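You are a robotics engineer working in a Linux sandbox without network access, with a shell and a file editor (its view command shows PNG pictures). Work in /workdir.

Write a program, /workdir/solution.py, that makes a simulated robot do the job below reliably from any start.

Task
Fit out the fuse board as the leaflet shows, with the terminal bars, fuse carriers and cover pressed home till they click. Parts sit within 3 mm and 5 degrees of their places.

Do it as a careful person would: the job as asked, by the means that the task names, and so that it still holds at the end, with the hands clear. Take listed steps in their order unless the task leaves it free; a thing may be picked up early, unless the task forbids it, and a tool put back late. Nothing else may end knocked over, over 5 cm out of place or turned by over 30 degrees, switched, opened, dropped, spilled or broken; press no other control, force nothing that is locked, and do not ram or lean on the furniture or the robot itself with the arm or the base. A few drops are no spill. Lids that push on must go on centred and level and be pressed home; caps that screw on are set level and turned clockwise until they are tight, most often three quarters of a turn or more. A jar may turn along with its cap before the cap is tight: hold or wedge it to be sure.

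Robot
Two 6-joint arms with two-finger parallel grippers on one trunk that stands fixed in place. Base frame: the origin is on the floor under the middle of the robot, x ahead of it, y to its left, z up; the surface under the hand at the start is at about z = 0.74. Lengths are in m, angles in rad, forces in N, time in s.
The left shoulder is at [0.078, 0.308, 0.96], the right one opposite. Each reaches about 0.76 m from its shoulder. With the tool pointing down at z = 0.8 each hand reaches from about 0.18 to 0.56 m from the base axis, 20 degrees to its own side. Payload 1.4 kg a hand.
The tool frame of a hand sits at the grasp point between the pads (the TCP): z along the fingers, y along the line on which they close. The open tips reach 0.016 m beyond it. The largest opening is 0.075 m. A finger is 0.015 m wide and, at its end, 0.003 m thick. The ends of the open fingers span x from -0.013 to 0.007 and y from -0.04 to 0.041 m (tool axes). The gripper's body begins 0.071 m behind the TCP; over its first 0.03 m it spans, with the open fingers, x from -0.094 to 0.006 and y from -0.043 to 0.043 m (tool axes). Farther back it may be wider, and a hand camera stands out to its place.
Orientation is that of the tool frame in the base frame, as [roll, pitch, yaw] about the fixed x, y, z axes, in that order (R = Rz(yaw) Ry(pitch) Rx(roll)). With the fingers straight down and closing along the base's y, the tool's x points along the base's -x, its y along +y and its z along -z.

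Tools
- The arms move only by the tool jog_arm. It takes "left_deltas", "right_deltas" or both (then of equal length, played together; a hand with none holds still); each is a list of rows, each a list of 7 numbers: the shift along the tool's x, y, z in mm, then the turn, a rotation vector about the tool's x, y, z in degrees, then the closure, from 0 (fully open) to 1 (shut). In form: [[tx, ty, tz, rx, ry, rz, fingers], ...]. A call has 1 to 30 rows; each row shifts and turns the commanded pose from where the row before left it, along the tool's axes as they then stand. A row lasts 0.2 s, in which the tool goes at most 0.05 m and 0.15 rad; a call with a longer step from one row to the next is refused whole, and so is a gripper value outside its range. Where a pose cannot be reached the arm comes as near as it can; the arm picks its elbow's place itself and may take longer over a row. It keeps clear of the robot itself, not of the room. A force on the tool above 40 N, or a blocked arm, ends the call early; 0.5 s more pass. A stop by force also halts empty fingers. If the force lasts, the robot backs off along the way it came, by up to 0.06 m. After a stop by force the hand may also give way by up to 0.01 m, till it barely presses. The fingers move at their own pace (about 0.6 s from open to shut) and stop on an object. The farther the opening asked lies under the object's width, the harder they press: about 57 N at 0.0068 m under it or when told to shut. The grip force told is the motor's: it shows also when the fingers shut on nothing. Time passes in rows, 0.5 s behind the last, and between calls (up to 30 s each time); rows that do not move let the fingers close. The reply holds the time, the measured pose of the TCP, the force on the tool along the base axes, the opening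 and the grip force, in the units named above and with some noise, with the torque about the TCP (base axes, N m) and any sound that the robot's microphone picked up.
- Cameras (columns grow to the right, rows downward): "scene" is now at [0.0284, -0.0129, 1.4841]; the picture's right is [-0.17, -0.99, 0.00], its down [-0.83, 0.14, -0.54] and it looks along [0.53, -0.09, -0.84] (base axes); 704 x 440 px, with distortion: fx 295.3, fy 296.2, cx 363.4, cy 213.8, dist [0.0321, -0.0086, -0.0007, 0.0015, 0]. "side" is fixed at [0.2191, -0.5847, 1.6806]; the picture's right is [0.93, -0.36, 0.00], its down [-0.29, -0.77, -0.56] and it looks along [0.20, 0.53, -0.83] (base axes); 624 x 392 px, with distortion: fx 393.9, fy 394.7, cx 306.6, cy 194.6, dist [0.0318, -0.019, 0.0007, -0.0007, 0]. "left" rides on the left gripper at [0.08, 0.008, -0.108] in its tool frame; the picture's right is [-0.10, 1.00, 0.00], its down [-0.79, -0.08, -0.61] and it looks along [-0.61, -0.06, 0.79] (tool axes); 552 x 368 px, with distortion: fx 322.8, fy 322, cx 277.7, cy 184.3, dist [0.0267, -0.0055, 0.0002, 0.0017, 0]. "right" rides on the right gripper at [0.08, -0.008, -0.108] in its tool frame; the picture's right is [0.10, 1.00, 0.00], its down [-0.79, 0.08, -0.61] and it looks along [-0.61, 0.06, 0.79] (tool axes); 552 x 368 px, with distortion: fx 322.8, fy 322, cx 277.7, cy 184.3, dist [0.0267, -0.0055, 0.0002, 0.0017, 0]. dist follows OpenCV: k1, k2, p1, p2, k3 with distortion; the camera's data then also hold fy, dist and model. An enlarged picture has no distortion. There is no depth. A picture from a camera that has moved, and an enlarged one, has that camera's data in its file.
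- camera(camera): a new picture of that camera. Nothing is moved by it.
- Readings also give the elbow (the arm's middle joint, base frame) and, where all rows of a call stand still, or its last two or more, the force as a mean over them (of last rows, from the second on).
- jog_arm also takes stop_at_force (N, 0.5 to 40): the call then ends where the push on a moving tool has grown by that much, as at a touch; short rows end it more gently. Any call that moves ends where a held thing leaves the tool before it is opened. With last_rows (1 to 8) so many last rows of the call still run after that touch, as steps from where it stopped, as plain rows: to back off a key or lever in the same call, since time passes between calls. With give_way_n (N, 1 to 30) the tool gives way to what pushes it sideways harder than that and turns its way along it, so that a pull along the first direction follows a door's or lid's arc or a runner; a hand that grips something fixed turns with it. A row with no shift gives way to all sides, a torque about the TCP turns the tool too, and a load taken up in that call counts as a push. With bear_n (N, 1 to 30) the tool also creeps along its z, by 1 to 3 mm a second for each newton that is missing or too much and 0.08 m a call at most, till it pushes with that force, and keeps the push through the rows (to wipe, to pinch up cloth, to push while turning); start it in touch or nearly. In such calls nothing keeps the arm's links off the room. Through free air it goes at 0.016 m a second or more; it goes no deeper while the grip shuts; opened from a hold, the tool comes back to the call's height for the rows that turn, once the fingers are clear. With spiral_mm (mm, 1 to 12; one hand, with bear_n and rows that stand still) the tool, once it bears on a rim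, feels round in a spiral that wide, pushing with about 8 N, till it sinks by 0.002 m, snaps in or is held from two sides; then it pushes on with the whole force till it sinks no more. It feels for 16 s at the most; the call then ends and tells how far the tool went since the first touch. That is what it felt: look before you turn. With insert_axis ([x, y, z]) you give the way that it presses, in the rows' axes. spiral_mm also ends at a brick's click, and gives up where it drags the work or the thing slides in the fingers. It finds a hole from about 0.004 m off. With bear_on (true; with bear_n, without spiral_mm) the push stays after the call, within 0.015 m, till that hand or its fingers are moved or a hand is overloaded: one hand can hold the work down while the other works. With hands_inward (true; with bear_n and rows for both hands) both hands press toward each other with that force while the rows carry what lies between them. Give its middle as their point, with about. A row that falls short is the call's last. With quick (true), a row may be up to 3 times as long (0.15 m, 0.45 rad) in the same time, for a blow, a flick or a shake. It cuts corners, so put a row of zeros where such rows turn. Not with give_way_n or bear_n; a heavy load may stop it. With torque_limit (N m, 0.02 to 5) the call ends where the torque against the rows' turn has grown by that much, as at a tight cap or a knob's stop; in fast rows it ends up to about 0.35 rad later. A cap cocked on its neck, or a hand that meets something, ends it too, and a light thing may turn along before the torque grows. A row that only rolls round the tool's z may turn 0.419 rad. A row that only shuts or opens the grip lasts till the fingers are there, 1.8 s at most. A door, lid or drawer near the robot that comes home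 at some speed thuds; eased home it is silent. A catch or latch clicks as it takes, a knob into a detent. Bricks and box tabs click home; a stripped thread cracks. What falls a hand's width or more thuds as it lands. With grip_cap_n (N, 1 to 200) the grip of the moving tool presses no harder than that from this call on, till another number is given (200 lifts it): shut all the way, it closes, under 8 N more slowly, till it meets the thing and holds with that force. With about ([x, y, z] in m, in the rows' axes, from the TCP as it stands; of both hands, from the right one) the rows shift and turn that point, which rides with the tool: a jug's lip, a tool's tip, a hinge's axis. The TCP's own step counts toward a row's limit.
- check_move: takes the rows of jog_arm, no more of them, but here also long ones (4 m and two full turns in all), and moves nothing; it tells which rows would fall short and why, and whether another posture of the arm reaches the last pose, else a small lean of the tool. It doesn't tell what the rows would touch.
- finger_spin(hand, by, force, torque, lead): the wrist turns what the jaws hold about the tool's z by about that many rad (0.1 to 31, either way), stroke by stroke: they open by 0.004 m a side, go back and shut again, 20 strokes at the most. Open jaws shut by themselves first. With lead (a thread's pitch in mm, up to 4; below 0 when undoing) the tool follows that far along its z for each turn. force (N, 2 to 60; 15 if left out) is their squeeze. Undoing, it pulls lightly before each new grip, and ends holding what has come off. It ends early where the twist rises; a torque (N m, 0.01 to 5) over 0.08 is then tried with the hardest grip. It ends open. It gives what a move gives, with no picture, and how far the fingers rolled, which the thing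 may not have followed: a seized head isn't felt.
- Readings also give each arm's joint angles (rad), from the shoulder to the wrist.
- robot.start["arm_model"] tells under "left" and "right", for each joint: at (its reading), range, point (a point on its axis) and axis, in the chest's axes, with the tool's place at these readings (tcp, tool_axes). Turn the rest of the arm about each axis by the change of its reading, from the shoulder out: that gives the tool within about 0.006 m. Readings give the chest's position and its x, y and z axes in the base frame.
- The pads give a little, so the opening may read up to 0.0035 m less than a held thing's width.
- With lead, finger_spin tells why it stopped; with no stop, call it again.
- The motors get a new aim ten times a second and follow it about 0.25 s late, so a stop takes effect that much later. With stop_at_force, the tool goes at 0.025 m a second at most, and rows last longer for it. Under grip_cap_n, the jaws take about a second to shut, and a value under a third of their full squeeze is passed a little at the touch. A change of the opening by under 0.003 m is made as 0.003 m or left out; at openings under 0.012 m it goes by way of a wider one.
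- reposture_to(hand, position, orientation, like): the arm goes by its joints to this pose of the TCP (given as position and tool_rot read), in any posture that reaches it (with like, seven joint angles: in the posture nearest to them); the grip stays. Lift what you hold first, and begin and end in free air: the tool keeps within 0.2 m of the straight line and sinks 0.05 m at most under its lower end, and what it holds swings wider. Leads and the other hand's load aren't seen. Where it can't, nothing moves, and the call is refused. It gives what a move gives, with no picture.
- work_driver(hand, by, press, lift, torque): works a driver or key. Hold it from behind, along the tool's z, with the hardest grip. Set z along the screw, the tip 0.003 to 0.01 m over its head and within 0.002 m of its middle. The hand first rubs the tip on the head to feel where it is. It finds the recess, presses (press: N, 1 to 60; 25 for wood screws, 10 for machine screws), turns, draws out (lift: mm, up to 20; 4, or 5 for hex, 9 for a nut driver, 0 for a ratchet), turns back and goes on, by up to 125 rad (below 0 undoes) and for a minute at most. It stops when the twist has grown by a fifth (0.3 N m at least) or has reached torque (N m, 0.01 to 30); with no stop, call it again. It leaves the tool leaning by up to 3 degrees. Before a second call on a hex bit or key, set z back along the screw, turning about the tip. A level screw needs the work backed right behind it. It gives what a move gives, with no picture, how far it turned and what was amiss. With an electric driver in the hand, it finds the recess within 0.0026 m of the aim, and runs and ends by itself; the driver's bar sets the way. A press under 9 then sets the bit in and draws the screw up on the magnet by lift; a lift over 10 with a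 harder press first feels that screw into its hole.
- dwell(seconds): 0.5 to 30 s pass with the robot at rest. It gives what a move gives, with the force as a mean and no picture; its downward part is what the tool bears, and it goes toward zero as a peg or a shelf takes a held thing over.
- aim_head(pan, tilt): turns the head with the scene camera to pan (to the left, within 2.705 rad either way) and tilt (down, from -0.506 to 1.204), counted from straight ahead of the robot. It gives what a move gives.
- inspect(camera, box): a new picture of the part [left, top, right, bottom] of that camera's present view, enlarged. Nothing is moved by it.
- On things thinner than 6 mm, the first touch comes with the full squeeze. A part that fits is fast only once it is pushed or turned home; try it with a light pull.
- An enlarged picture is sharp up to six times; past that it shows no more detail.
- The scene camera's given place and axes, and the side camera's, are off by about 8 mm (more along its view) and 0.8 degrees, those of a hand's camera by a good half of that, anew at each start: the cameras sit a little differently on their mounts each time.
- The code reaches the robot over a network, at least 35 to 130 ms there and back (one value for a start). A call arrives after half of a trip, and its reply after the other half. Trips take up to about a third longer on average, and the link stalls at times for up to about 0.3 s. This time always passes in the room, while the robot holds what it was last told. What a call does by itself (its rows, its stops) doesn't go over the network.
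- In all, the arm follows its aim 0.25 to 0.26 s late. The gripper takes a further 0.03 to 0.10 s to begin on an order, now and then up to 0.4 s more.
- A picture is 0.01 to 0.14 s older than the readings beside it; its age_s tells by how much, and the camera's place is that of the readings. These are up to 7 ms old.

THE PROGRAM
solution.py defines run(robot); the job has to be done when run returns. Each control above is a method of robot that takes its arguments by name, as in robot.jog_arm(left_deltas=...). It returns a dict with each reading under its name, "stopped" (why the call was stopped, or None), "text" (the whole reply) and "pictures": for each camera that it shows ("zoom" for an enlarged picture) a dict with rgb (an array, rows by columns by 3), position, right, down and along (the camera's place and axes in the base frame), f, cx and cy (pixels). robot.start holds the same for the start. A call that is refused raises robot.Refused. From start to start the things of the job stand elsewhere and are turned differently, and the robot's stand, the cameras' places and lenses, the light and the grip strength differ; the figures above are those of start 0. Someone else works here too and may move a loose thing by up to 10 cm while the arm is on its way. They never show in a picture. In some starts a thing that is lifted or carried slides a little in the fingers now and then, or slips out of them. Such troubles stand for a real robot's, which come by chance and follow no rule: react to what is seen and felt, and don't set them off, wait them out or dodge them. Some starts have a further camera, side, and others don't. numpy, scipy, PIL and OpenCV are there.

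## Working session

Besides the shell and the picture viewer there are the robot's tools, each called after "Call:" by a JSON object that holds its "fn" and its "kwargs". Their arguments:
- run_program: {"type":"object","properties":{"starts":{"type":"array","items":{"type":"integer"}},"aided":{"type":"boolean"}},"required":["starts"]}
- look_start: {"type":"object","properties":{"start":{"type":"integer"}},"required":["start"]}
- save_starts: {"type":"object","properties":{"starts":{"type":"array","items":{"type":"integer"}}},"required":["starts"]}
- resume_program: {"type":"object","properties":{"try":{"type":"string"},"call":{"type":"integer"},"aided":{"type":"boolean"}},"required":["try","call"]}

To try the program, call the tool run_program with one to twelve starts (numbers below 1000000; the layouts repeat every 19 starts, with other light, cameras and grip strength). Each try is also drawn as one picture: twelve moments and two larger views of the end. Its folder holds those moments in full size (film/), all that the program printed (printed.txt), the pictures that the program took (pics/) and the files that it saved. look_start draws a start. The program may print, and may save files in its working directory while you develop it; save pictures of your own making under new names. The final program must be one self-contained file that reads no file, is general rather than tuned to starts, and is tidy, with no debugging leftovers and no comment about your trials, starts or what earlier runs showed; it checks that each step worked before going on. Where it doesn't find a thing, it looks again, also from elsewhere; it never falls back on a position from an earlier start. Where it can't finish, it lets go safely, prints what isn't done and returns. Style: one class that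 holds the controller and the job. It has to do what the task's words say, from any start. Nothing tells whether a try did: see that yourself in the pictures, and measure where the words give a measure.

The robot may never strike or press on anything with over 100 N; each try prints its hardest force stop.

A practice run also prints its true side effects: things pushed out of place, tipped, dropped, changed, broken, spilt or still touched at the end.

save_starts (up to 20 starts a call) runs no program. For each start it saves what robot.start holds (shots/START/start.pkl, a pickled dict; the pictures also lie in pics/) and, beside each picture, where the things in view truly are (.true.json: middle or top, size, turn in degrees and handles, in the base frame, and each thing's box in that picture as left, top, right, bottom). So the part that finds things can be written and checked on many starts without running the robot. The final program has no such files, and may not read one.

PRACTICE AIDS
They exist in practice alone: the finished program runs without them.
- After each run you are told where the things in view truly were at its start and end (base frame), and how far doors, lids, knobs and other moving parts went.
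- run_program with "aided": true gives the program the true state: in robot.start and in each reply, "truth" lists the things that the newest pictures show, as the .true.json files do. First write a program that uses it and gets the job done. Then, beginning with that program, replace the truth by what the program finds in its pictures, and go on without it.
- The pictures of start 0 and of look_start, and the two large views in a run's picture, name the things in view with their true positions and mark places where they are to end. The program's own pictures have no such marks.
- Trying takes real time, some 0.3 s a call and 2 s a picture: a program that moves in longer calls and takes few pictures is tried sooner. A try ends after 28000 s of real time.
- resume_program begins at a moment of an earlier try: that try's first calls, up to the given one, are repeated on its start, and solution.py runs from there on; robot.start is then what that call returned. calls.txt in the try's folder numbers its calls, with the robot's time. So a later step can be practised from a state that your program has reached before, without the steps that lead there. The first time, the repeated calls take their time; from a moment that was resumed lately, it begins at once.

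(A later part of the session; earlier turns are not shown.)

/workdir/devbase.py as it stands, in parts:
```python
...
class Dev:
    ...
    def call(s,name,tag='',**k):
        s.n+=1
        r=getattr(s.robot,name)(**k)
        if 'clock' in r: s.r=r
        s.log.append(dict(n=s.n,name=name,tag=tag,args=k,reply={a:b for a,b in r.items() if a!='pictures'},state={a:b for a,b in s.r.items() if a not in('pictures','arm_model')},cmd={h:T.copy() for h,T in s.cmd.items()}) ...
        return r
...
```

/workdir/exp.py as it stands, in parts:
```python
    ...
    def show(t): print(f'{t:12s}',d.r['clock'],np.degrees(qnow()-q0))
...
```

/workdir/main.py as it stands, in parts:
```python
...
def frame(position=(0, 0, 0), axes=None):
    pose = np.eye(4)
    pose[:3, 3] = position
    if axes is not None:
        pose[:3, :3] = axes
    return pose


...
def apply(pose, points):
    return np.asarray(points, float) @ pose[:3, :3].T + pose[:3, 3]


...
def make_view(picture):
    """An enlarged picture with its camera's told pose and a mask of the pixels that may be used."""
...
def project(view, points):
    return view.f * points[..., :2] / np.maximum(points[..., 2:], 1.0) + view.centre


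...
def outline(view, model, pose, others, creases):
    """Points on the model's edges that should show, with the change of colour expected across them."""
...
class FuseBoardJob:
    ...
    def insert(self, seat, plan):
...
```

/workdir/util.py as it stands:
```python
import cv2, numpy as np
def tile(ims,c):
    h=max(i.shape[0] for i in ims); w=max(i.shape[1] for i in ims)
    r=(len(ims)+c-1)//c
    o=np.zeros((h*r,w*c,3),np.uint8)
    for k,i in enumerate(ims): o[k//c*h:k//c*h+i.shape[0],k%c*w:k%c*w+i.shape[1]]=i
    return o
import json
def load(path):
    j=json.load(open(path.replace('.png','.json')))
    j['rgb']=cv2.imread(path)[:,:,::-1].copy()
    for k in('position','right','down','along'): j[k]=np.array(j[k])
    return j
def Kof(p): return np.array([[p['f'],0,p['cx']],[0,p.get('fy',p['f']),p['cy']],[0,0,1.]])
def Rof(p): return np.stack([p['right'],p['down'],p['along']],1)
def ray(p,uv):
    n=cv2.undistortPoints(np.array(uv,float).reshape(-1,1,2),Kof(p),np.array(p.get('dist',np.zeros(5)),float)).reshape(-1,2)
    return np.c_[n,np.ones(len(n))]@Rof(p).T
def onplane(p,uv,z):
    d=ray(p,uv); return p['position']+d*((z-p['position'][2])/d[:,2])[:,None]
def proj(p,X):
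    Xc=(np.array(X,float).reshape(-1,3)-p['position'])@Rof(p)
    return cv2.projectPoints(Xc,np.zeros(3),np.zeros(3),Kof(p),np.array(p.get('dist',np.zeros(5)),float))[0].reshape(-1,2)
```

```bash
cd /workdir && cat src/dev.py tmp/s1.py show.py tmp/tr.py; ls runs runs/012_start0
```

```text
import pickle, time, traceback
DEG = np.array([1, 1, 1, 57.3, 57.3, 57.3])
LOG = Record(n=0, clock=0.0, fits=[], calls=[], lines=[], states={})
def note(*a):
    f = lambda x: ('[' + ' '.join(f'{v:.1f}' for v in x) + ']' if isinstance(x, np.ndarray) else f'{x:.2f}' if isinstance(x, (float, np.floating)) else str(x))
    LOG.lines.append(f'{LOG.n:4d} {LOG.clock:5.0f} ' + ' '.join(map(f, a)))
class Proxy:
    def __init__(s, robot): s._r = robot; s.start = robot.start; s.Refused = robot.Refused
    def __getattr__(s, name):
        def f(**k):
            LOG.n += 1
            r = getattr(s._r, name)(**k)
            if 'clock' in r:
                LOG.clock = r['clock']
                LOG.calls.append((LOG.n, name, k, {a: b for a, b in r.items() if a not in ('pictures', 'text')}))
                odd = [l for l in r['text'].split('\n') if not l.startswith(('left_', 'right_', 'clock', 'chest', 'head pan', 'left joints', 'right joints', 'stops so far', 'truth'))]
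                if odd: note('TEXT', ' / '.join(odd)[:300])
            elif 'pictures' in r: r['pictures']['zoom']['call'] = LOG.n
            return r
        return f
_make_view, _locate = make_view, locate
def make_view(p):
    v = _make_view(p); v.call = p.get('call'); return v
def locate(view, model, prior, cov, others=(), tries=1200):
    fit = _locate(view, model, prior, cov, others, tries)
    if tries != 300: LOG.fits.append(dict(call=view.call, free=cv2.imencode('.png', view.free)[1], model=model, prior=prior, cov=cov, others=others, tries=tries, fit=fit, line=len(LOG.lines)))
    return fit
def checkpoint(job):
    LOG.states[LOG.n] = pickle.dumps({k: v if k != 'whole' else Record(f=v.f, centre=v.centre, told=v.told) for k, v in vars(job).items() if k != 'robot'})
_fill = FuseBoardJob.fill
def fill(self, seat):
    self.send(self.arms[0], still=1); checkpoint(self); note('checkpoint'); return _fill(self, seat)
FuseBoardJob.fill = fill
def script(job): job.run()
RESUME = None
def run(robot):
    try:
        if RESUME:
            import base64, zlib
            job = FuseBoardJob.__new__(FuseBoardJob); vars(job).update(pickle.loads(zlib.decompress(base64.b64decode(RESUME[1])))); job.robot = Proxy(robot); LOG.n = RESUME[0]
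            job.prepare = lambda: None
        else: job = FuseBoardJob(Proxy(robot))
        script(job)
    except Exception:
        note(traceback.format_exc()); print(traceback.format_exc()[-600:])
    finally:
        open('notes.txt', 'w').write('\n'.join(LOG.lines) + '\n'); pickle.dump(LOG, open('log.pkl', 'wb'))
def script(job):
    job.prepare()
    for k in (2,3,9): job.fill(job.seats[k])
    for k in (10,11,17): job.fill(job.seats[k])
"""python3 show.py RUN call[,call..] [cols] [crop x0,y0,x1,y1] [zoom] -> tmp/a.png with the fits drawn"""
import sys,pickle,glob
from main import *
from util import load,tile
def rundir(r): return sorted(glob.glob(f'/workdir/runs/{r}*'))[0]
def getview(run,f):
    p=load(f'{rundir(run)}/pics/{f["call"]:03d}_zoom.png'); v=make_view(p); v.raw=p['rgb']; v.free=cv2.imdecode(f['free'],0); return v
def getlog(run): return pickle.load(open(rundir(run)+'/log.pkl','rb'))
def draw(im,v,model,pose,others,zoom,col):
    o=outline(v,model,pose,others,True)
    for (u,w),c in zip(project(v,apply(pose,o.points)),o.crease):
        u,w=int(round((u+.5)*zoom-.5)),int(round((w+.5)*zoom-.5))
        if 0<=u<im.shape[1] and 0<=w<im.shape[0]: im[w,u]=(255,255,0) if c else col
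if __name__=='__main__':
    run=sys.argv[1]; L=getlog(run); ims=[]; zoom=float(sys.argv[5]) if len(sys.argv)>5 else 1
    for c in map(int,sys.argv[2].split(',')):
        im=cv2.resize(cv2.imread(f'{rundir(run)}/pics/{c:03d}_zoom.png'),None,fx=zoom,fy=zoom,interpolation=cv2.INTER_CUBIC)
        im=(255*(im/255.)**.8).astype(np.uint8)
        for f in L.fits:
            if f['call']==c: draw(im,getview(run,f),f['model'],f['fit'].pose,f['others'],zoom,(255,0,255) if len(f['model'].span)>10 else (0,255,0))
        if len(sys.argv)>4 and ',' in sys.argv[4]:
            x0,y0,x1,y1=[int(int(x)*zoom) for x in sys.argv[4].split(',')]; im=im[y0:y1,x0:x1].copy()
        cv2.putText(im,str(c),(3,14),0,.5,(255,255,255)); ims.append(im)
    cv2.imwrite('/workdir/tmp/a.png',tile(ims,int(sys.argv[3]) if len(sys.argv)>3 else 3))
import sys; sys.path.insert(0,'/workdir')
from show import *
np.set_printoptions(precision=2,suppress=True,linewidth=200,formatter={'float':lambda x:f'{x:6.2f}'})
L=getlog(sys.argv[1]); h=sys.argv[2]; a,b=map(int,sys.argv[3:5])
st=pickle.load(open('shots/0/start.pkl','rb')); arm=make_arm(h,st)
pose=lambda r:frame(np.array(r[h+'_position'])*1000,Rotation.from_euler('xyz',r[h+'_tool_rot']).as_matrix())
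aim=pose(st); qp=None
for n,name,k,r in L.calls:
    for row in k.get(h+'_deltas',[]): aim=aim@frame(row[:3])@spin(*row[3:6])
    if r['stopped']: aim=pose(r)
    if a<=n<=b:
        q=solve(arm,pose(r),np.array(r[h+'_joint angles'])[JOINTS])[0]; qa=solve(arm,aim,q)[0]
        if qp is None: qp,qap=q,qa
        print(n,pose(r)[:3,3],'dcmd',np.degrees(qa-qap)[:4],'dq',np.degrees(q-qp)[:4],'lead',np.degrees(qa-q)[:4]); qp,qap=q,qa
runs:
002_start0
003_start0
004_start0
005_start0
007_start0
007_start3
008_start3
009_start0
010_start0
011_start11
011_start14
011_start18
011_start7
012_start0
013_start0

runs/012_start0:
calls.txt
film
film.png
log.pkl
notes.txt
pics
printed.txt
solution.py
```

```bash
cd /workdir && cat runs/012_start0/notes.txt | cut -c1-220 | head -150; ls runs/012_start0/pics | head -100; head -30 runs/012_start0/calls.txt | cut -c1-150
```

```text
   3     2 eye [-2.8 2.3 6.4 -0.0 -0.0 0.0] 0.07
   7     8 eye [0.8 2.9 2.7 0.2 -0.0 -0.3] 0.05
  14    11 survey 19 of 19
  17    31 board 0.85 0.80 [8.0 -3.5 -8.5 1.6 -0.5 0.8] [0.2 0.4 0.3 0.1 0.1 0.0]
  19    34 board 0.82 0.71 [-0.9 0.3 0.2 -0.1 -0.1 0.2] [0.2 0.5 0.2 0.2 0.1 0.1]
  21    39 board 0.90 0.80 [1.6 -0.8 -1.0 -0.1 -0.5 -0.1] [0.5 0.3 0.2 0.2 0.2 0.1]
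  27    56 board 0.90 0.83 [8.7 -5.1 -9.6 -0.2 -1.4 3.8] [0.2 0.3 0.4 0.1 0.1 0.0]
  29    59 board 0.81 0.67 [-0.7 -0.6 -0.2 -0.0 -0.1 0.1] [0.2 0.4 0.4 0.2 0.1 0.1]
  31    64 board 0.84 0.87 [2.0 1.4 -1.2 0.0 -0.1 -0.2] [0.3 0.3 0.2 0.2 0.1 0.1]
  32    66 checkpoint
  32    66 == green shield of way 1 left 10 38.00 -0.80
  38    81 loose 0.81 0.82 [2.3 -0.2 -1.1 0.0 0.0 -0.8]
  41    83 loose 0.82 0.85 [0.5 -0.3 -0.0 -0.0 -0.1 0.5]
  52    92 gripped [-2.7 0.4 -1.4] 21.10
  55    94 held 0.82 1.00 [0.2 2.7 1.8 0.0 0.1 0.2]
  59   100 held 0.83 1.00 [-0.0 -0.3 0.2 -0.3 0.1 -0.1]
  59   100 board 0.91 0.78 [-0.2 0.7 -0.2 0.2 -0.0 -0.1] [0.1 0.1 0.3 0.1 0.1 0.0]
  59   100 off [-1.0 0.3 20.2 -0.3 -0.0 0.5]
  67   106 held 0.85 1.00 [-0.0 -0.1 0.2 -0.1 0.0 -0.0]
  67   106 board 0.90 0.78 [0.4 -0.7 0.5 -0.1 0.0 -0.1] [0.1 0.1 0.2 0.1 0.1 0.0]
  67   106 off [-0.3 -0.9 12.3 -0.3 0.4 0.1]
  75   112 held 0.84 0.95 [-0.0 -0.2 0.2 -0.1 0.1 -0.0]
  75   112 board 0.91 0.78 [0.4 -1.5 0.0 -0.1 -0.0 0.1] [0.1 0.1 0.2 0.1 0.1 0.0]
  75   112 off [0.3 -0.6 14.2 -0.1 -0.0 -0.2]
  82   118 down [2.1 -0.3 5.6] False [-6.5 1.5 7.8]
  87   122 board 0.91 0.77 [-0.2 -0.4 0.1 -0.1 -0.0 -0.0] [0.1 0.1 0.3 0.1 0.1 0.0]
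  87   122 seated 0.87 0.61 [-0.4 0.1 1.5 -1.6 -0.8 0.1]
  88   123 checkpoint
  88   123 == red shield of way 2 left 10 38.00 -0.80
  92   129 loose 0.87 0.89 [1.3 -0.7 -1.6 -0.0 -0.0 0.0]
  94   130 loose 0.90 1.00 [-0.5 -0.5 -0.3 -0.1 -0.0 0.0]
 105   139 gripped [-0.2 0.5 0.1] 21.10
 108   141 held 0.86 1.00 [0.2 -0.8 0.1 -0.2 0.2 0.2]
 114   148 held 0.89 1.00 [-0.0 -0.6 0.6 -0.3 -0.0 -0.1]
 114   148 board 0.90 0.71 [-0.7 1.4 -0.1 0.0 -0.1 -0.1] [0.1 0.1 0.2 0.1 0.1 0.0]
 114   148 off [-0.7 1.2 21.0 -0.0 0.2 0.2]
 122   154 held 0.89 1.00 [0.0 -0.0 0.1 -0.0 0.0 -0.1]
 122   154 board 0.89 0.73 [-0.3 0.9 0.2 -0.0 -0.0 -0.2] [0.0 0.1 0.2 0.1 0.1 0.0]
 122   154 off [-0.2 -0.5 11.6 -0.1 0.1 -0.0]
 129   160 down [0.3 -0.7 3.4] False [-1.9 1.9 3.5]
 134   164 board 0.89 0.76 [0.7 -1.1 0.2 -0.0 0.0 0.0] [0.0 0.1 0.2 0.1 0.1 0.0]
 134   164 seated 0.90 0.93 [0.2 0.5 5.5 0.1 0.0 0.1]
 135   166 checkpoint
 135   166 == blue shield of way 8 right 15 38.00 1.70
 141   185 loose 0.83 0.81 [1.5 -4.5 2.5 -0.5 -0.2 -0.2]
 144   187 loose 0.85 0.93 [1.0 0.4 -0.2 -0.2 -0.0 -0.1]
 154   196 gripped [0.3 0.7 0.0] 21.10
 157   197 held 0.85 1.00 [-0.0 -0.1 1.2 0.8 0.2 -0.1]
 162   204 held 0.89 0.95 [0.0 -0.8 0.7 -0.6 0.0 0.0]
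 162   204 board 0.87 0.83 [0.6 0.4 0.6 0.3 0.2 -0.1] [0.0 0.1 0.1 0.0 0.1 0.0]
 162   204 off [0.3 -0.3 20.3 -0.7 -0.4 0.1]
 170   210 held 0.88 1.00 [0.0 -0.2 0.2 -0.3 0.1 -0.0]
 170   210 board 0.85 0.83 [-0.0 0.7 0.1 -0.0 -0.0 -0.0] [0.0 0.1 0.1 0.0 0.1 0.0]
 170   210 off [-0.5 1.0 16.0 -0.3 0.3 -0.3]
 177   216 held 0.88 0.83 [-0.0 -0.0 0.4 0.8 0.1 -0.0]
 177   216 board 0.80 0.85 [-0.3 -1.6 0.7 0.1 0.1 0.2] [0.0 0.1 0.1 0.0 0.1 0.0]
 177   216 off [2.0 0.3 13.1 0.7 -0.2 -0.1]
 185   222 held 0.87 0.95 [-0.0 -0.3 1.4 2.2 -0.1 0.1]
 185   222 board 0.86 0.84 [-0.3 -0.7 0.0 0.1 -0.0 0.1] [0.0 0.1 0.1 0.0 0.1 0.0]
 185   222 off [0.3 -0.4 16.1 2.1 -0.1 0.2]
 193   229 held 0.88 0.86 [-0.0 -0.0 -0.5 -0.9 0.0 0.0]
 193   229 board 0.87 0.84 [0.2 1.2 -0.5 0.0 -0.0 -0.1] [0.0 0.1 0.1 0.0 0.1 0.0]
 193   229 off [-2.7 0.1 14.5 -0.8 0.1 0.2]
 193   229 Traceback (most recent call last):
  File "solution.py", line 1107, in run
    script(job)
    ~~~~~~^^^^^
  File "solution.py", line 1114, in script
    for k in (2,3,9): job.fill(job.seats[k])
                      ~~~~~~~~^^^^^^^^^^^^^^
  File "solution.py", line 1096, in fill
    self.send(self.arms[0], still=1); checkpoint(self); note('checkpoint'); return _fill(self, seat)
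                                                                                   ~~~~~^^^^^^^^^^^^
  File "solution.py", line 1045, in fill
    self.insert(seat, plan)
    ~~~~~~~~~~~^^^^^^^^^^^^
  File "solution.py", line 1027, in insert
    board = self.line_up(arm, place, seat.entry + 3)
  File "solution.py", line 1022, in line_up
    raise RuntimeError("the part cannot be lined up with its place")
RuntimeError: the part cannot be lined up with its place

000_left.json
000_left.png
000_right.json
000_right.png
000_scene.json
000_scene.png
000_side.json
000_side.png
003_zoom.json
003_zoom.png
008_zoom.json
008_zoom.png
012_zoom.json
012_zoom.png
013_zoom.json
013_zoom.png
014_zoom.json
014_zoom.png
015_zoom.json
015_zoom.png
016_zoom.json
016_zoom.png
021_zoom.json
021_zoom.png
023_zoom.json
023_zoom.png
026_zoom.json
026_zoom.png
034_zoom.json
034_zoom.png
036_zoom.json
036_zoom.png
039_zoom.json
039_zoom.png
048_zoom.json
048_zoom.png
051_zoom.json
051_zoom.png
067_zoom.json
067_zoom.png
072_zoom.json
072_zoom.png
081_zoom.json
081_zoom.png
090_zoom.json
090_zoom.png
103_zoom.json
103_zoom.png
109_zoom.json
109_zoom.png
112_zoom.json
112_zoom.png
127_zoom.json
127_zoom.png
134_zoom.json
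134_zoom.png
143_zoom.json
143_zoom.png
156_zoom.json
156_zoom.png
165_zoom.json
165_zoom.png
168_zoom.json
168_zoom.png
182_zoom.json
182_zoom.png
187_zoom.json
187_zoom.png
196_zoom.json
196_zoom.png
203_zoom.json
203_zoom.png
212_zoom.json
212_zoom.png
220_zoom.json
220_zoom.png
1 1.2 s jog_arm
2 2.3 s jog_arm
3 2.4 s inspect
4 4.8 s jog_arm
5 5.9 s jog_arm
6 7.7 s jog_arm
7 7.7 s inspect
8 10.1 s jog_arm
9 11.3 s aim_head
10 11.3 s inspect
11 12.3 s inspect
12 12.9 s inspect
13 13.0 s inspect
14 13.0 s inspect
15 24.8 s jog_arm
16 30.9 s jog_arm
17 31.0 s inspect
18 33.8 s jog_arm
19 33.8 s inspect
20 39.0 s jog_arm
21 39.0 s inspect
22 41.2 s jog_arm
23 47.7 s jog_arm
24 49.1 s jog_arm
25 50.3 s jog_arm
26 56.4 s jog_arm
27 56.5 s inspect
28 59.2 s jog_arm
29 59.3 s inspect
30 64.5 s jog_arm
```

```bash
cd /workdir && cat util.py devbase.py exp.py; cat runs/013_start0/printed.txt | cut -c1-200 | head -120
```

```text
import cv2, numpy as np
def tile(ims,c):
    h=max(i.shape[0] for i in ims); w=max(i.shape[1] for i in ims)
    r=(len(ims)+c-1)//c
    o=np.zeros((h*r,w*c,3),np.uint8)
    for k,i in enumerate(ims): o[k//c*h:k//c*h+i.shape[0],k%c*w:k%c*w+i.shape[1]]=i
    return o
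import json
def load(path):
    j=json.load(open(path.replace('.png','.json')))
    j['rgb']=cv2.imread(path)[:,:,::-1].copy()
    for k in('position','right','down','along'): j[k]=np.array(j[k])
    return j
def Kof(p): return np.array([[p['f'],0,p['cx']],[0,p.get('fy',p['f']),p['cy']],[0,0,1.]])
def Rof(p): return np.stack([p['right'],p['down'],p['along']],1)
def ray(p,uv):
    n=cv2.undistortPoints(np.array(uv,float).reshape(-1,1,2),Kof(p),np.array(p.get('dist',np.zeros(5)),float)).reshape(-1,2)
    return np.c_[n,np.ones(len(n))]@Rof(p).T
def onplane(p,uv,z):
    d=ray(p,uv); return p['position']+d*((z-p['position'][2])/d[:,2])[:,None]
def proj(p,X):
    Xc=(np.array(X,float).reshape(-1,3)-p['position'])@Rof(p)
    return cv2.projectPoints(Xc,np.zeros(3),np.zeros(3),Kof(p),np.array(p.get('dist',np.zeros(5)),float))[0].reshape(-1,2)
import time
class Dev:
    def __init__(s,robot):
        s.robot=robot; s.r=robot.start; s.log=[]; s.n=0
        s.kin={h:Kin(robot.start,h) for h in('left','right')} if 'arm_model' in robot.start else None
        s.cmd={h:s.pose(h) for h in('left','right')}
        s.grip={'left':0.,'right':0.}
    def pose(s,h):
        T=np.eye(4); T[:3,:3]=Ro.from_euler('xyz',s.r[h+'_tool_rot']).as_matrix(); T[:3,3]=s.r[h+'_position']; return T
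    def call(s,name,tag='',**k):
        s.n+=1
        r=getattr(s.robot,name)(**k)
        if 'clock' in r: s.r=r
        s.log.append(dict(n=s.n,name=name,tag=tag,args=k,reply={a:b for a,b in r.items() if a!='pictures'},state={a:b for a,b in s.r.items() if a not in('pictures','arm_model')},cmd={h:T.copy() for h,T in s.cmd.items()}))
        return r
    def rows(s,h,way,step=0.03,turn=0.12):
        out=[]; C=s.cmd[h]
        for T in way:
            d=T[:3,3]-C[:3,3]; w=Ro.from_matrix(C[:3,:3].T@T[:3,:3]).as_rotvec()
            n=max(1,int(np.ceil(max(np.linalg.norm(d)/step,np.linalg.norm(w)/turn))))
            for i in range(n):
                R=C[:3,:3]@rot(w*i/n)
                out.append([*map(float,R.T@d/n*1000),*map(float,np.degrees(w/n)),s.grip[h]])
            C=T
        s.cmd[h]=C.copy(); return out
    def go(s,h,*way,step=0.03,turn=0.12,still=0,tag='',**k):
        rows=s.rows(h,way,step,turn)+[[0,0,0,0,0,0,s.grip[h]]]*still
        for i in range(0,len(rows),30):
            r=s.call('jog_arm',tag,**{h+'_deltas':rows[i:i+30]},**k)
            if r['stopped'] or 'short' in r['text']: print('STOP',tag,r['stopped'],[l for l in r['text'].split('\n') if 'short' in l]); break
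        return r
    def shot(s,cam,box=None,tag=''):
        if box is None: p=s.call('camera',tag,camera=cam)['pictures'][cam]
        else: p=s.call('inspect',tag,camera=cam,box=[int(b) for b in box])['pictures']['zoom']
        s.log[-1]['pic']=p; s.log[-1]['cam']=cam; return p
    def save(s): pickle.dump(s.log,open('log.pkl','wb'))
def run(robot):
    d=Dev(robot); np.set_printoptions(precision=2,suppress=True,linewidth=200,formatter={'float':lambda x:f'{x:6.2f}'})
    h='left'; K=d.kin[h]; d.grip[h]=.7
    def qnow(): return K.ik(d.pose(h),np.array(d.r[h+'_joint angles'])[IDX])[0]
    base=tool([.50,.06,.86],0,28); d.go(h,base); q0,_=K.ik(base,qnow())
    def show(t): print(f'{t:12s}',d.r['clock'],np.degrees(qnow()-q0))
    show('go')
    # J6 alone moves: do the others creep?
    for i in range(10): d.go(h,K.fk(q0+np.radians([0,0,0,0,0,.5*(i%2==0)]))); show('j6')
    for i in range(3): d.go(h,*[K.fk(q0+np.radians([0,0,0,0,0,.5*(k%2==0)])) for k in range(10)]); show('j6x10')
    for i in range(3): d.go(h,K.fk(q0+np.radians([0,0,0,0,0,.5*(i%2==0)])),still=4); show('j6+still')
    for i in range(12): d.go(h,K.fk(q0+np.radians([.1*(i+1),0,0,0,0,0]))); show(f'j1 {.1*(i+1):.1f}')
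    for i in range(12): d.go(h,K.fk(q0+np.radians([1.2,0,.2*(i+1),0,0,0]))); show(f'j3 {.2*(i+1):.1f}')
    for i in range(3): d.go(h,still=1); show('still')
    d.save()
go           3.6 [ -0.38  -0.86   1.42  -0.47  -0.66  -0.39]
j6           4.3 [ -0.25  -0.50   0.73  -0.32  -0.61   0.04]
j6           5.1 [ -0.14  -0.40   0.32  -0.12  -0.20   0.16]
j6           5.9 [ -0.12  -0.48   0.52  -0.43  -0.29   0.23]
j6           6.6 [ -0.04  -0.30   0.35   0.00  -0.11   0.26]
j6           7.4 [ -0.12  -0.23   0.27  -0.04  -0.22   0.23]
j6           8.2 [ -0.12  -0.30   0.36  -0.15  -0.12   0.30]
j6           8.9 [ -0.16  -0.19   0.21  -0.02  -0.19   0.29]
j6           9.7 [ -0.11  -0.10   0.09  -0.06  -0.19   0.23]
j6           10.4 [ -0.07  -0.13   0.08  -0.00  -0.17   0.26]
j6           11.2 [ -0.07  -0.12   0.09  -0.02  -0.17   0.26]
j6x10        13.8 [ -0.09  -0.06  -0.09   0.05  -0.16   0.33]
j6x10        16.3 [ -0.10  -0.05  -0.06   0.08  -0.14   0.34]
j6x10        18.9 [ -0.06  -0.07   0.02   0.03  -0.12   0.38]
j6+still     20.4 [ -0.06  -0.07   0.02   0.03  -0.12   0.38]
j6+still     22.0 [ -0.07  -0.05  -0.01   0.04  -0.12   0.37]
j6+still     23.6 [ -0.03  -0.03  -0.04   0.06  -0.11   0.41]
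j1 0.1       24.3 [  0.02   0.01   0.07  -0.17  -0.13   0.18]
j1 0.2       25.1 [  0.00  -0.01   0.13  -0.21  -0.14   0.16]
j1 0.3       25.9 [  0.25   0.03   0.05  -0.15  -0.08   0.28]
j1 0.4       26.6 [  0.21   0.00   0.09  -0.20  -0.17   0.19]
j1 0.5       27.4 [  0.41  -0.05   0.22  -0.27  -0.14   0.26]
j1 0.6       28.4 [  0.54  -0.04   0.47  -0.26  -0.16   0.08]
j1 0.7       29.1 [  0.57   0.02  -0.04   0.18  -0.15   0.11]
j1 0.8       29.9 [  0.67   0.07  -0.09   0.19  -0.15   0.10]
j1 0.9       30.6 [  0.79   0.01   0.03   0.10  -0.21   0.19]
j1 1.0       31.4 [  0.89  -0.13   0.14   0.01  -0.17  -0.10]
j1 1.1       32.2 [  0.97  -0.00  -0.05   0.16  -0.24  -0.11]
j1 1.2       32.9 [  0.97  -0.06   0.10   0.08  -0.24  -0.10]
j3 0.2       33.7 [  1.06   0.05   0.10   0.08  -0.28  -0.05]
j3 0.4       34.5 [  1.11   0.02   0.46  -0.12  -0.18   0.02]
j3 0.6       35.2 [  1.12   0.01   0.84  -0.39  -0.22  -0.04]
j3 0.8       36.0 [  1.17   0.13   0.58   0.27  -0.13  -0.08]
j3 1.0       36.7 [  1.13  -0.03   0.95  -0.09  -0.15  -0.05]
j3 1.2       37.8 [  1.23   0.03   1.44  -0.12  -0.06   0.00]
j3 1.4       38.6 [  1.07  -0.03   1.85  -0.54  -0.20  -0.11]
j3 1.6       39.3 [  1.17  -0.01   1.93  -0.48  -0.13  -0.02]
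j3 1.8       40.1 [  1.12  -0.03   2.81  -0.90  -0.18  -0.07]
j3 2.0       40.9 [  1.13  -0.07   2.70  -0.52  -0.11  -0.02]
j3 2.2       41.6 [  1.11  -0.12   2.79  -0.56  -0.24  -0.13]
j3 2.4       42.4 [  1.23  -0.03   2.71  -0.46  -0.17  -0.01]
still        43.1 [  1.20  -0.04   2.78  -0.52  -0.18  -0.03]
still        43.9 [  1.16  -0.04   2.78  -0.53  -0.19  -0.07]
still        44.7 [  1.16  -0.04   2.78  -0.53  -0.19  -0.07]
```

View /workdir/runs/012_start0/film.png

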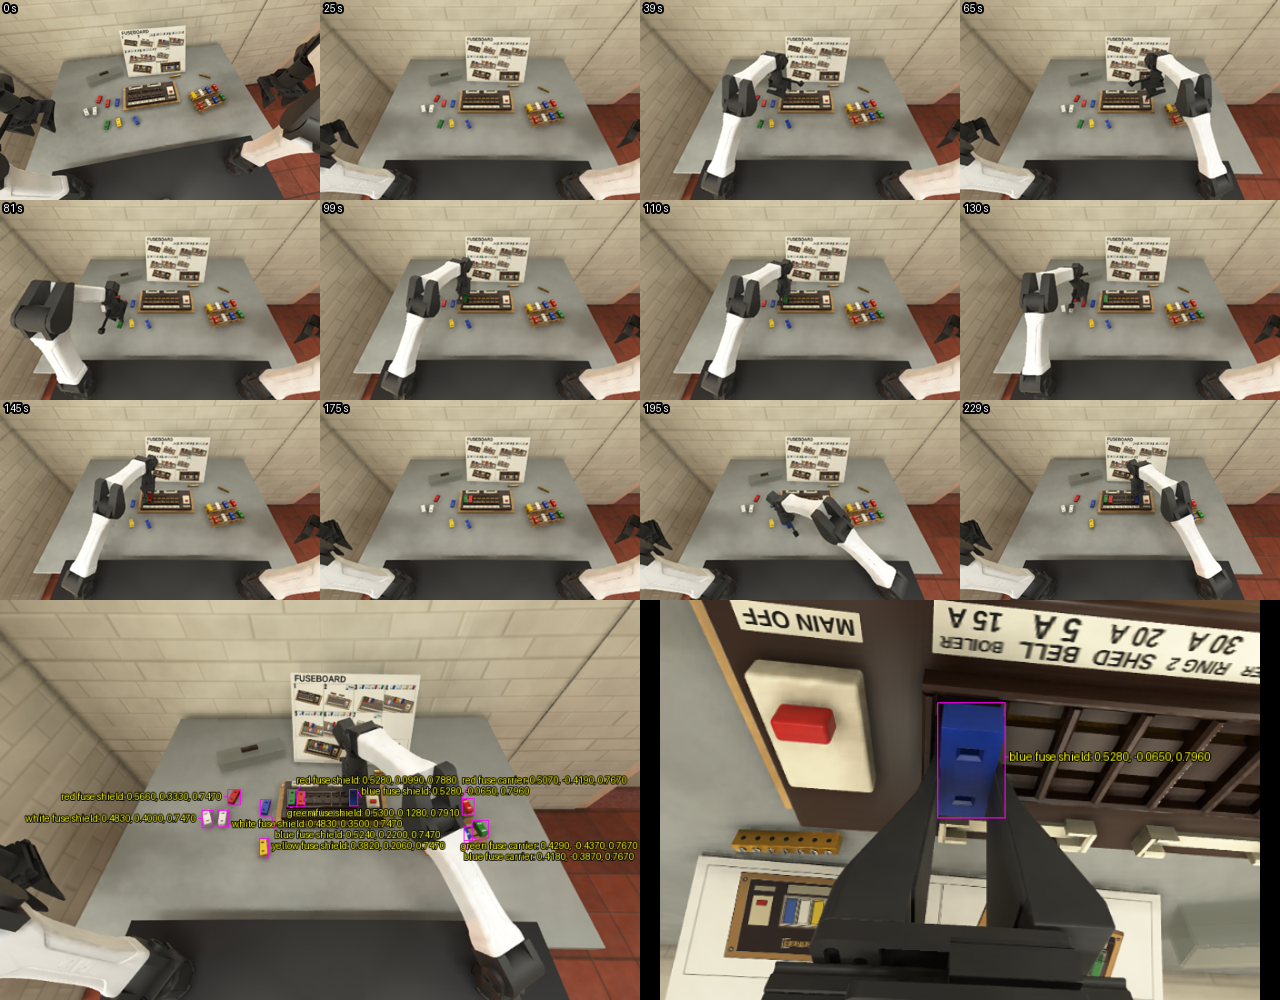

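```bash
cd /workdir && cat > show.py <<'EOF'
"""python3 show.py RUN call[,call..] [cols] [crop x0,y0,x1,y1] [zoom] [nofit] -> tmp/a.png with the fits drawn"""
import sys,pickle,glob
from main import *
from util import load,tile
def rundir(r): return sorted(glob.glob(f'/workdir/runs/{r}*'))[0]
def picfile(run,call):
    d=rundir(run)
    calls=[int(l.split()[0]) for l in open(d+'/calls.txt') if l.split()[-1]=='inspect']
    files=sorted(glob.glob(d+'/pics/*_zoom.png'),key=lambda f:int(f.split('/')[-1].split('_')[0]))
    return files[calls.index(call)-len(calls)]
def getview(run,f):
    p=load(picfile(run,f['call'])); v=make_view(p); v.raw=p['rgb']; v.free=cv2.imdecode(f['free'],0); return v
def getlog(run): return pickle.load(open(rundir(run)+'/log.pkl','rb'))
def draw(im,v,model,pose,others,zoom,col):
    o=outline(v,model,pose,others,True)
    for (u,w),c in zip(project(v,apply(pose,o.points)),o.crease):
        u,w=int(round((u+.5)*zoom-.5)),int(round((w+.5)*zoom-.5))
        if 0<=u<im.shape[1] and 0<=w<im.shape[0]: im[w,u]=(255,255,0) if c else col
if __name__=='__main__':
    run=sys.argv[1]; L=getlog(run); ims=[]; zoom=float(sys.argv[5]) if len(sys.argv)>5 else 1
    for c in map(int,sys.argv[2].split(',')):
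        im=cv2.resize(cv2.imread(picfile(run,c)),None,fx=zoom,fy=zoom,interpolation=cv2.INTER_CUBIC)
        im=(255*(im/255.)**.7).astype(np.uint8)
        for f in L.fits:
            if f['call']==c and 'nofit' not in sys.argv: draw(im,getview(run,f),f['model'],f['fit'].pose,f['others'],zoom,(255,0,255) if len(f['model'].span)>10 else (0,255,0))
        if len(sys.argv)>4 and ',' in sys.argv[4]:
            x0,y0,x1,y1=[int(int(x)*zoom) for x in sys.argv[4].split(',')]; im=im[y0:y1,x0:x1].copy()
        cv2.putText(im,str(c),(3,14),0,.5,(255,255,255)); ims.append(im)
    cv2.imwrite('/workdir/tmp/a.png',tile(ims,int(sys.argv[3]) if len(sys.argv)>3 else 3))
EOF
python3 show.py 012 87,134,162,170 2 100,20,450,260 2
```

```text
(no output)
```

View /workdir/tmp/a.png

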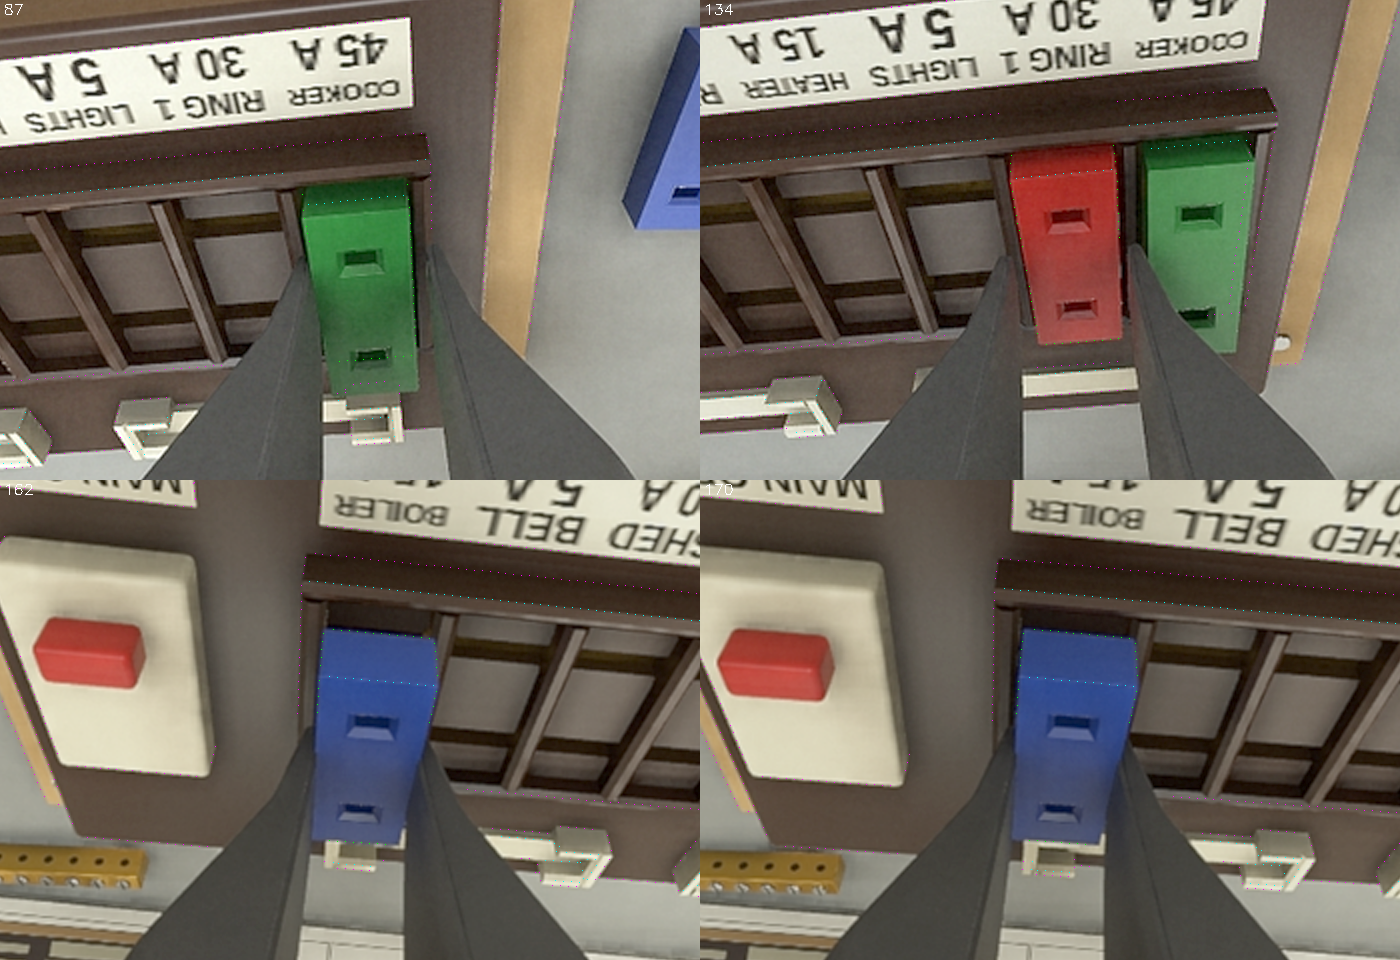

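```bash
cd /workdir && cat > tmp/c13.py <<'EOF'
import sys; sys.path.insert(0,'/workdir')
from main import *
import pickle,glob
np.set_printoptions(precision=2,suppress=True,linewidth=200,formatter={'float':lambda x:f'{x:6.2f}'})
L=pickle.load(open(glob.glob(f'runs/{sys.argv[1]}*')[0]+'/log.pkl','rb')); h='left'
pose=lambda r:frame(np.array(r[h+'_position'])*1000,Rotation.from_euler('xyz',r[h+'_tool_rot']).as_matrix())
for e in L:
    C=e['cmd'][h].copy(); C[:3,3]*=1000; P=pose(e['state'])
    w=np.degrees(Rotation.from_matrix(P[:3,:3]@C[:3,:3].T).as_rotvec())
    print(e['n'],e['state']['clock'],len(e['args'][h+'_deltas']),'cmd',C[:3,3],'err',P[:3,3]-C[:3,3],w,'F',np.array(e['state'][h+'_ft_force']))
print(L[-1]['reply']['text'])
EOF
python3 tmp/c13.py 013; python3 tmp/tr.py 012 right 160 193 | cut -c1-190
```

```text
1 3.6 15 cmd [500.00  60.00 860.00] err [ -2.80   3.60  -0.10] [ -0.28   0.38  -0.24] F [ -6.00   3.90   0.60]
2 4.3 1 cmd [500.00  59.62 860.00] err [ -1.20   1.58   0.40] [ -0.30   0.21  -0.41] F [ -3.40   3.60  -0.50]
3 5.1 1 cmd [500.00  60.00 860.00] err [ -0.10   0.70   1.70] [ -0.33  -0.08   0.20] F [ -3.00   0.70  -0.30]
4 5.9 1 cmd [500.00  59.62 860.00] err [ -0.00   0.48   1.60] [ -0.30  -0.19  -0.23] F [  4.50  -1.40   0.50]
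5 6.6 1 cmd [500.00  60.00 860.00] err [ -1.10   0.50   0.60] [ -0.18   0.10   0.22] F [ -3.70   2.80  -0.20]
6 7.4 1 cmd [500.00  59.62 860.00] err [ -0.50   0.98   0.50] [ -0.05   0.10  -0.21] F [ -3.40   2.90  -1.20]
7 8.2 1 cmd [500.00  60.00 860.00] err [ -0.30   0.80   0.70] [ -0.28  -0.02   0.34] F [ -0.10  -0.50   0.10]
8 8.9 1 cmd [500.00  59.62 860.00] err [ -0.20   1.28   0.40] [ -0.05   0.10  -0.10] F [ -5.90   4.60   0.40]
9 9.7 1 cmd [500.00  60.00 860.00] err [  0.10   0.20   0.30] [ -0.28   0.04   0.23] F [ -2.50   2.40   0.40]
10 10.4 1 cmd [500.00  59.62 860.00] err [ -0.10   0.38   0.60] [ -0.05   0.04  -0.21] F [ -1.40   0.90  -0.50]
11 11.2 1 cmd [500.00  60.00 860.00] err [ -0.10  -0.00   0.50] [ -0.28   0.04   0.23] F [ -0.70   1.40  -0.30]
12 13.8 10 cmd [500.00  60.00 860.00] err [  0.50  -0.20   0.90] [ -0.33  -0.02   0.32] F [  1.40  -0.70   0.50]
13 16.3 10 cmd [500.00  60.00 860.00] err [  0.30   0.10   0.60] [ -0.28   0.04   0.34] F [  1.50  -0.70  -0.80]
14 18.9 10 cmd [500.00  60.00 860.00] err [  0.00  -0.10   0.40] [ -0.28   0.04   0.34] F [  1.10  -1.30   0.30]
15 20.4 5 cmd [500.00  59.62 860.00] err [ -0.00   0.28   0.40] [ -0.05   0.04  -0.10] F [  0.80  -0.90   0.30]
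16 22.0 5 cmd [500.00  60.00 860.00] err [  0.10  -0.10   0.40] [ -0.28   0.04   0.34] F [  1.50   0.10  -0.10]
17 23.6 5 cmd [500.00  59.62 860.00] err [ -0.00  -0.02   0.40] [ -0.05   0.04  -0.10] F [ -0.80   0.10   0.30]
18 24.3 1 cmd [499.58  59.23 860.00] err [  0.42  -0.03  -0.30] [ -0.23  -0.02   0.18] F [  0.40   0.00   0.60]
19 25.1 1 cmd [499.16  58.47 860.00] err [  0.84   0.93  -0.40] [ -0.23  -0.02   0.28] F [  0.50  -0.70   0.60]
20 25.9 1 cmd [498.74  57.70 860.00] err [  0.36  -0.20  -0.40] [ -0.23  -0.02   0.27] F [ -2.50   2.00  -0.10]
21 26.6 1 cmd [498.31  56.93 860.00] err [  0.89   0.67  -0.30] [ -0.28  -0.02   0.28] F [  0.40   0.20   0.10]
22 27.4 1 cmd [497.89  56.17 860.00] err [  0.21   0.13  -0.50] [ -0.28  -0.02   0.26] F [ -3.80   3.30   0.40]
23 28.4 1 cmd [497.46  55.41 860.00] err [ -1.06   0.69  -1.90] [ -0.08   0.21   0.07] F [ -6.10   5.10  -0.60]
24 29.1 1 cmd [497.03  54.64 860.00] err [ -0.13   0.86  -0.20] [ -0.08   0.21   0.17] F [ -2.30   0.70   0.20]
25 29.9 1 cmd [496.60  53.88 860.00] err [ -0.00   0.72  -0.30] [ -0.08   0.21   0.15] F [ -1.10   1.20  -0.30]
26 30.6 1 cmd [496.17  53.12 860.00] err [ -0.27   0.48  -0.40] [ -0.18   0.21   0.20] F [ -0.80   1.30  -0.40]
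27 31.4 1 cmd [495.74  52.36 860.00] err [ -0.24   0.74   0.30] [ -0.08   0.10  -0.05] F [  4.90  -2.10  -0.40]
28 32.2 1 cmd [495.31  51.60 860.00] err [ -0.11   0.70   0.00] [ -0.08   0.21  -0.07] F [  1.40  -1.70   0.90]
29 32.9 1 cmd [494.87  50.84 860.00] err [  0.03   1.56  -0.20] [ -0.08   0.21   0.03] F [  3.50  -1.20   0.50]
30 33.7 1 cmd [493.99  51.40 858.93] err [  0.31   0.30  -0.03] [ -0.18   0.16  -0.02] F [  2.00  -0.10   0.40]
31 34.5 1 cmd [493.09  51.96 857.86] err [  0.31   0.14  -0.36] [ -0.17   0.04   0.04] F [  1.90  -0.40   1.50]
32 35.2 1 cmd [492.20  52.52 856.79] err [  0.30  -0.12  -0.99] [ -0.23  -0.01  -0.05] F [  0.60   1.00  -1.90]
33 36.0 1 cmd [491.30  53.08 855.73] err [ -0.20   0.02  -0.23] [  0.03   0.21  -0.10] F [ -6.60   4.40  -0.90]
34 36.7 1 cmd [490.40  53.64 854.67] err [  0.70  -0.14   0.53] [ -0.18  -0.07  -0.03] F [  3.60  -1.90   0.50]
35 37.8 1 cmd [489.50  54.21 853.61] err [ -0.90   0.09  -1.41] [  0.03   0.15  -0.05] F [  2.90  -1.60  -0.20]
36 38.6 1 cmd [488.60  54.78 852.56] err [  0.20   0.62  -1.56] [ -0.18  -0.01  -0.04] F [  4.30  -2.60  -0.50]
37 39.3 1 cmd [487.69  55.35 851.52] err [  0.11  -0.25  -1.22] [ -0.18  -0.07  -0.05] F [  2.30  -0.60   0.10]
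38 40.1 1 cmd [486.77  55.92 850.47] err [ -1.37   1.08  -4.17] [ -0.07   0.16  -0.06] F [ -5.10   3.90  -0.60]
39 40.9 1 cmd [485.86  56.50 849.43] err [ -1.16   1.10  -2.63] [ -0.02   0.15   0.02] F [  1.90  -1.00  -0.10]
40 41.6 1 cmd [484.94  57.08 848.40] err [ -0.54   0.52  -1.60] [ -0.17   0.04  -0.12] F [  3.90  -1.30   0.50]
41 42.4 1 cmd [484.02  57.66 847.36] err [ -0.12  -0.76  -0.96] [ -0.23  -0.07  -0.10] F [  4.00  -2.10   0.90]
42 43.1 1 cmd [484.02  57.66 847.36] err [ -0.12  -0.56  -1.16] [ -0.23  -0.07  -0.10] F [  1.80  -0.90   0.40]
43 43.9 1 cmd [484.02  57.66 847.36] err [  0.08  -0.26  -1.16] [ -0.23  -0.07  -0.10] F [  0.70  -0.20  -0.10]
44 44.7 1 cmd [484.02  57.66 847.36] err [  0.08  -0.26  -1.16] [ -0.23  -0.07  -0.10] F [  1.40  -0.80   0.60]
clock: 44.7
left_position: [0.4841, 0.0574, 0.8462]
left_tool_rot: [3.122, 0.454, 3.11]
left_ft_force: [1.4, -0.8, 0.6]
left_mean force: [1.02, -0.6, -0.27]
left_wrist_torque: [0.01, -0.02, -0.02]
left_opening: 0.0228
left_grip_force: 0.0
left_joint angles: [0.56, 0.712, 0.0, 1.405, 0.634, 1.812, 0.485]
left_elbow: [0.223, 0.1981, 1.16]
right_position: [0.2324, -0.4922, 1.0074]
right_tool_rot: [-3.123, 0.005, 3.14]
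right_ft_force: [0.2, 0.1, 0.3]
right_mean force: [0.07, -0.1, 0.19]
right_wrist_torque: [0.01, -0.04, 0.01]
right_opening: 0.0751
right_grip_force: 0.1
right_joint angles: [-0.719, 0.056, 0.0, 1.66, 1.41, 1.581, -0.717]
right_elbow: [0.0862, -0.323, 1.2239]
left joints allow a turn about the tool's z of: [2.618, -1.571]
chest position: [0.0, 0.0002, 0.9601]
chest axes: [[1.0, 0.0, 0.0], [0.0, 1.0, 0.0], [0.0, 0.0, 1.0]]
head pan, tilt: [-0.171, 0.998]
160 [525.50 -69.70 812.30] dcmd [  0.00   0.00   0.00   0.00] dq [  0.00   0.00   0.00   0.00] lead [ -0.18  -0.72   0.50  -0.18]
161 [527.50 -68.20 817.20] dcmd [  0.07  -0.16  -0.30   0.12] dq [  0.06   0.03  -1.14   0.63] lead [ -0.17  -0.90   1.34  -0.69]
163 [526.50 -68.40 809.00] dcmd [ -0.01  -1.04   3.64  -3.38] dq [ -0.04  -1.43   4.69  -3.99] lead [ -0.14  -0.51   0.29  -0.08]
164 [525.90 -67.30 808.90] dcmd [  0.02   0.28  -0.74   0.43] dq [  0.13   0.07  -0.12   0.10] lead [ -0.25  -0.30  -0.32   0.24]
165 [528.90 -67.00 813.50] dcmd [ -0.07   0.23  -0.65   0.36] dq [ -0.05   0.11  -1.22   0.60] lead [ -0.27  -0.18   0.25   0.00]
166 [528.90 -67.50 813.30] dcmd [ -0.03   0.15   0.20  -0.06] dq [ -0.10   0.02  -0.00   0.03] lead [ -0.20  -0.04   0.45  -0.09]
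167 [527.60 -68.90 809.40] dcmd [  0.04   0.14   0.21  -0.09] dq [ -0.04   0.04   0.80  -0.48] lead [ -0.12   0.05  -0.14   0.30]
168 [526.90 -68.20 809.50] dcmd [  0.07   0.11  -0.35   0.25] dq [  0.05   0.00  -0.03   0.14] lead [ -0.11   0.17  -0.46   0.41]
169 [528.70 -68.00 812.60] dcmd [  0.03   0.11  -0.33   0.15] dq [ -0.05   0.37  -1.42   0.93] lead [ -0.03  -0.09   0.63  -0.37]
171 [527.50 -68.30 808.00] dcmd [  0.15  -0.50   1.58  -1.19] dq [  0.11  -0.13   1.30  -1.09] lead [  0.01  -0.47   0.91  -0.47]
172 [526.90 -66.90 808.30] dcmd [  0.03  -0.26   0.20  -0.07] dq [  0.19  -0.24   0.40  -0.32] lead [ -0.15  -0.49   0.71  -0.23]
173 [527.50 -68.70 807.50] dcmd [ -0.10  -0.09  -0.08   0.15] dq [ -0.22   0.11  -0.03   0.03] lead [ -0.03  -0.69   0.65  -0.11]
174 [526.90 -69.50 809.20] dcmd [  0.05  -0.17  -0.06   0.13] dq [ -0.04  -0.09  -0.23   0.52] lead [  0.05  -0.77   0.82  -0.50]
175 [528.80 -67.80 813.90] dcmd [  0.08  -0.11   0.10  -0.23] dq [  0.21   0.05  -1.13   0.65] lead [ -0.08  -0.92   2.05  -1.38]
176 [527.60 -68.20 809.70] dcmd [ -0.07  -0.14   0.89  -0.69] dq [ -0.00  -0.07   1.08  -0.87] lead [ -0.15  -0.99   1.85  -1.20]
178 [527.60 -68.20 811.80] dcmd [  0.02   1.29  -2.62   1.91] dq [ -0.07   0.49  -1.45   1.29] lead [ -0.06  -0.20   0.69  -0.58]
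179 [528.50 -65.90 810.70] dcmd [  0.06   0.56  -0.81   0.44] dq [  0.10   1.06  -1.83   0.92] lead [ -0.10  -0.70   1.71  -1.06]
180 [527.90 -67.40 809.10] dcmd [ -0.01  -0.19   0.47  -0.21] dq [ -0.09  -0.28   0.90  -0.53] lead [ -0.02  -0.61   1.28  -0.74]
181 [527.60 -66.90 808.90] dcmd [  0.06   0.01  -0.16   0.16] dq [  0.06  -0.01   0.06  -0.04] lead [ -0.02  -0.60   1.06  -0.54]
182 [526.90 -66.50 807.50] dcmd [  0.01   0.01  -0.20   0.19] dq [  0.01   0.16  -0.01   0.02] lead [ -0.02  -0.76   0.87  -0.37]
183 [526.70 -66.60 807.60] dcmd [  0.01  -0.10  -0.19   0.18] dq [  0.00  -0.09   0.16  -0.06] lead [ -0.02  -0.77   0.51  -0.13]
184 [527.40 -67.00 810.90] dcmd [  0.01  -0.04  -0.31   0.22] dq [ -0.07   0.06  -0.87   0.80] lead [  0.06  -0.87   1.08  -0.71]
186 [528.50 -64.60 814.50] dcmd [ -0.36   4.20  -7.67   5.31] dq [ -0.10   3.06  -6.85   4.86] lead [ -0.19   0.27   0.26  -0.25]
187 [528.10 -65.70 809.70] dcmd [ -0.18   0.80  -0.58   0.32] dq [ -0.19   1.33  -1.55   0.99] lead [ -0.18  -0.27   1.23  -0.92]
188 [528.90 -65.90 809.80] dcmd [ -0.04  -0.14   0.51  -0.37] dq [  0.00  -0.67   1.31  -1.08] lead [ -0.22   0.26   0.44  -0.21]
189 [528.60 -65.80 809.50] dcmd [ -0.05   0.33  -0.40   0.38] dq [ -0.02   0.03   0.01   0.03] lead [ -0.25   0.57   0.02   0.14]
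190 [528.70 -65.90 809.30] dcmd [ -0.03   0.31  -0.41   0.37] dq [  0.01   1.00  -1.94   1.33] lead [ -0.29  -0.12   1.55  -0.82]
191 [528.80 -65.90 809.50] dcmd [ -0.04  -0.39   0.95  -0.57] dq [  0.01  -0.21   0.37  -0.27] lead [ -0.33  -0.30   2.12  -1.12]
192 [528.80 -65.90 809.30] dcmd [ -0.04  -0.24   0.69  -0.38] dq [ -0.00   0.00   0.04  -0.04] lead [ -0.37  -0.55   2.77  -1.46]
```

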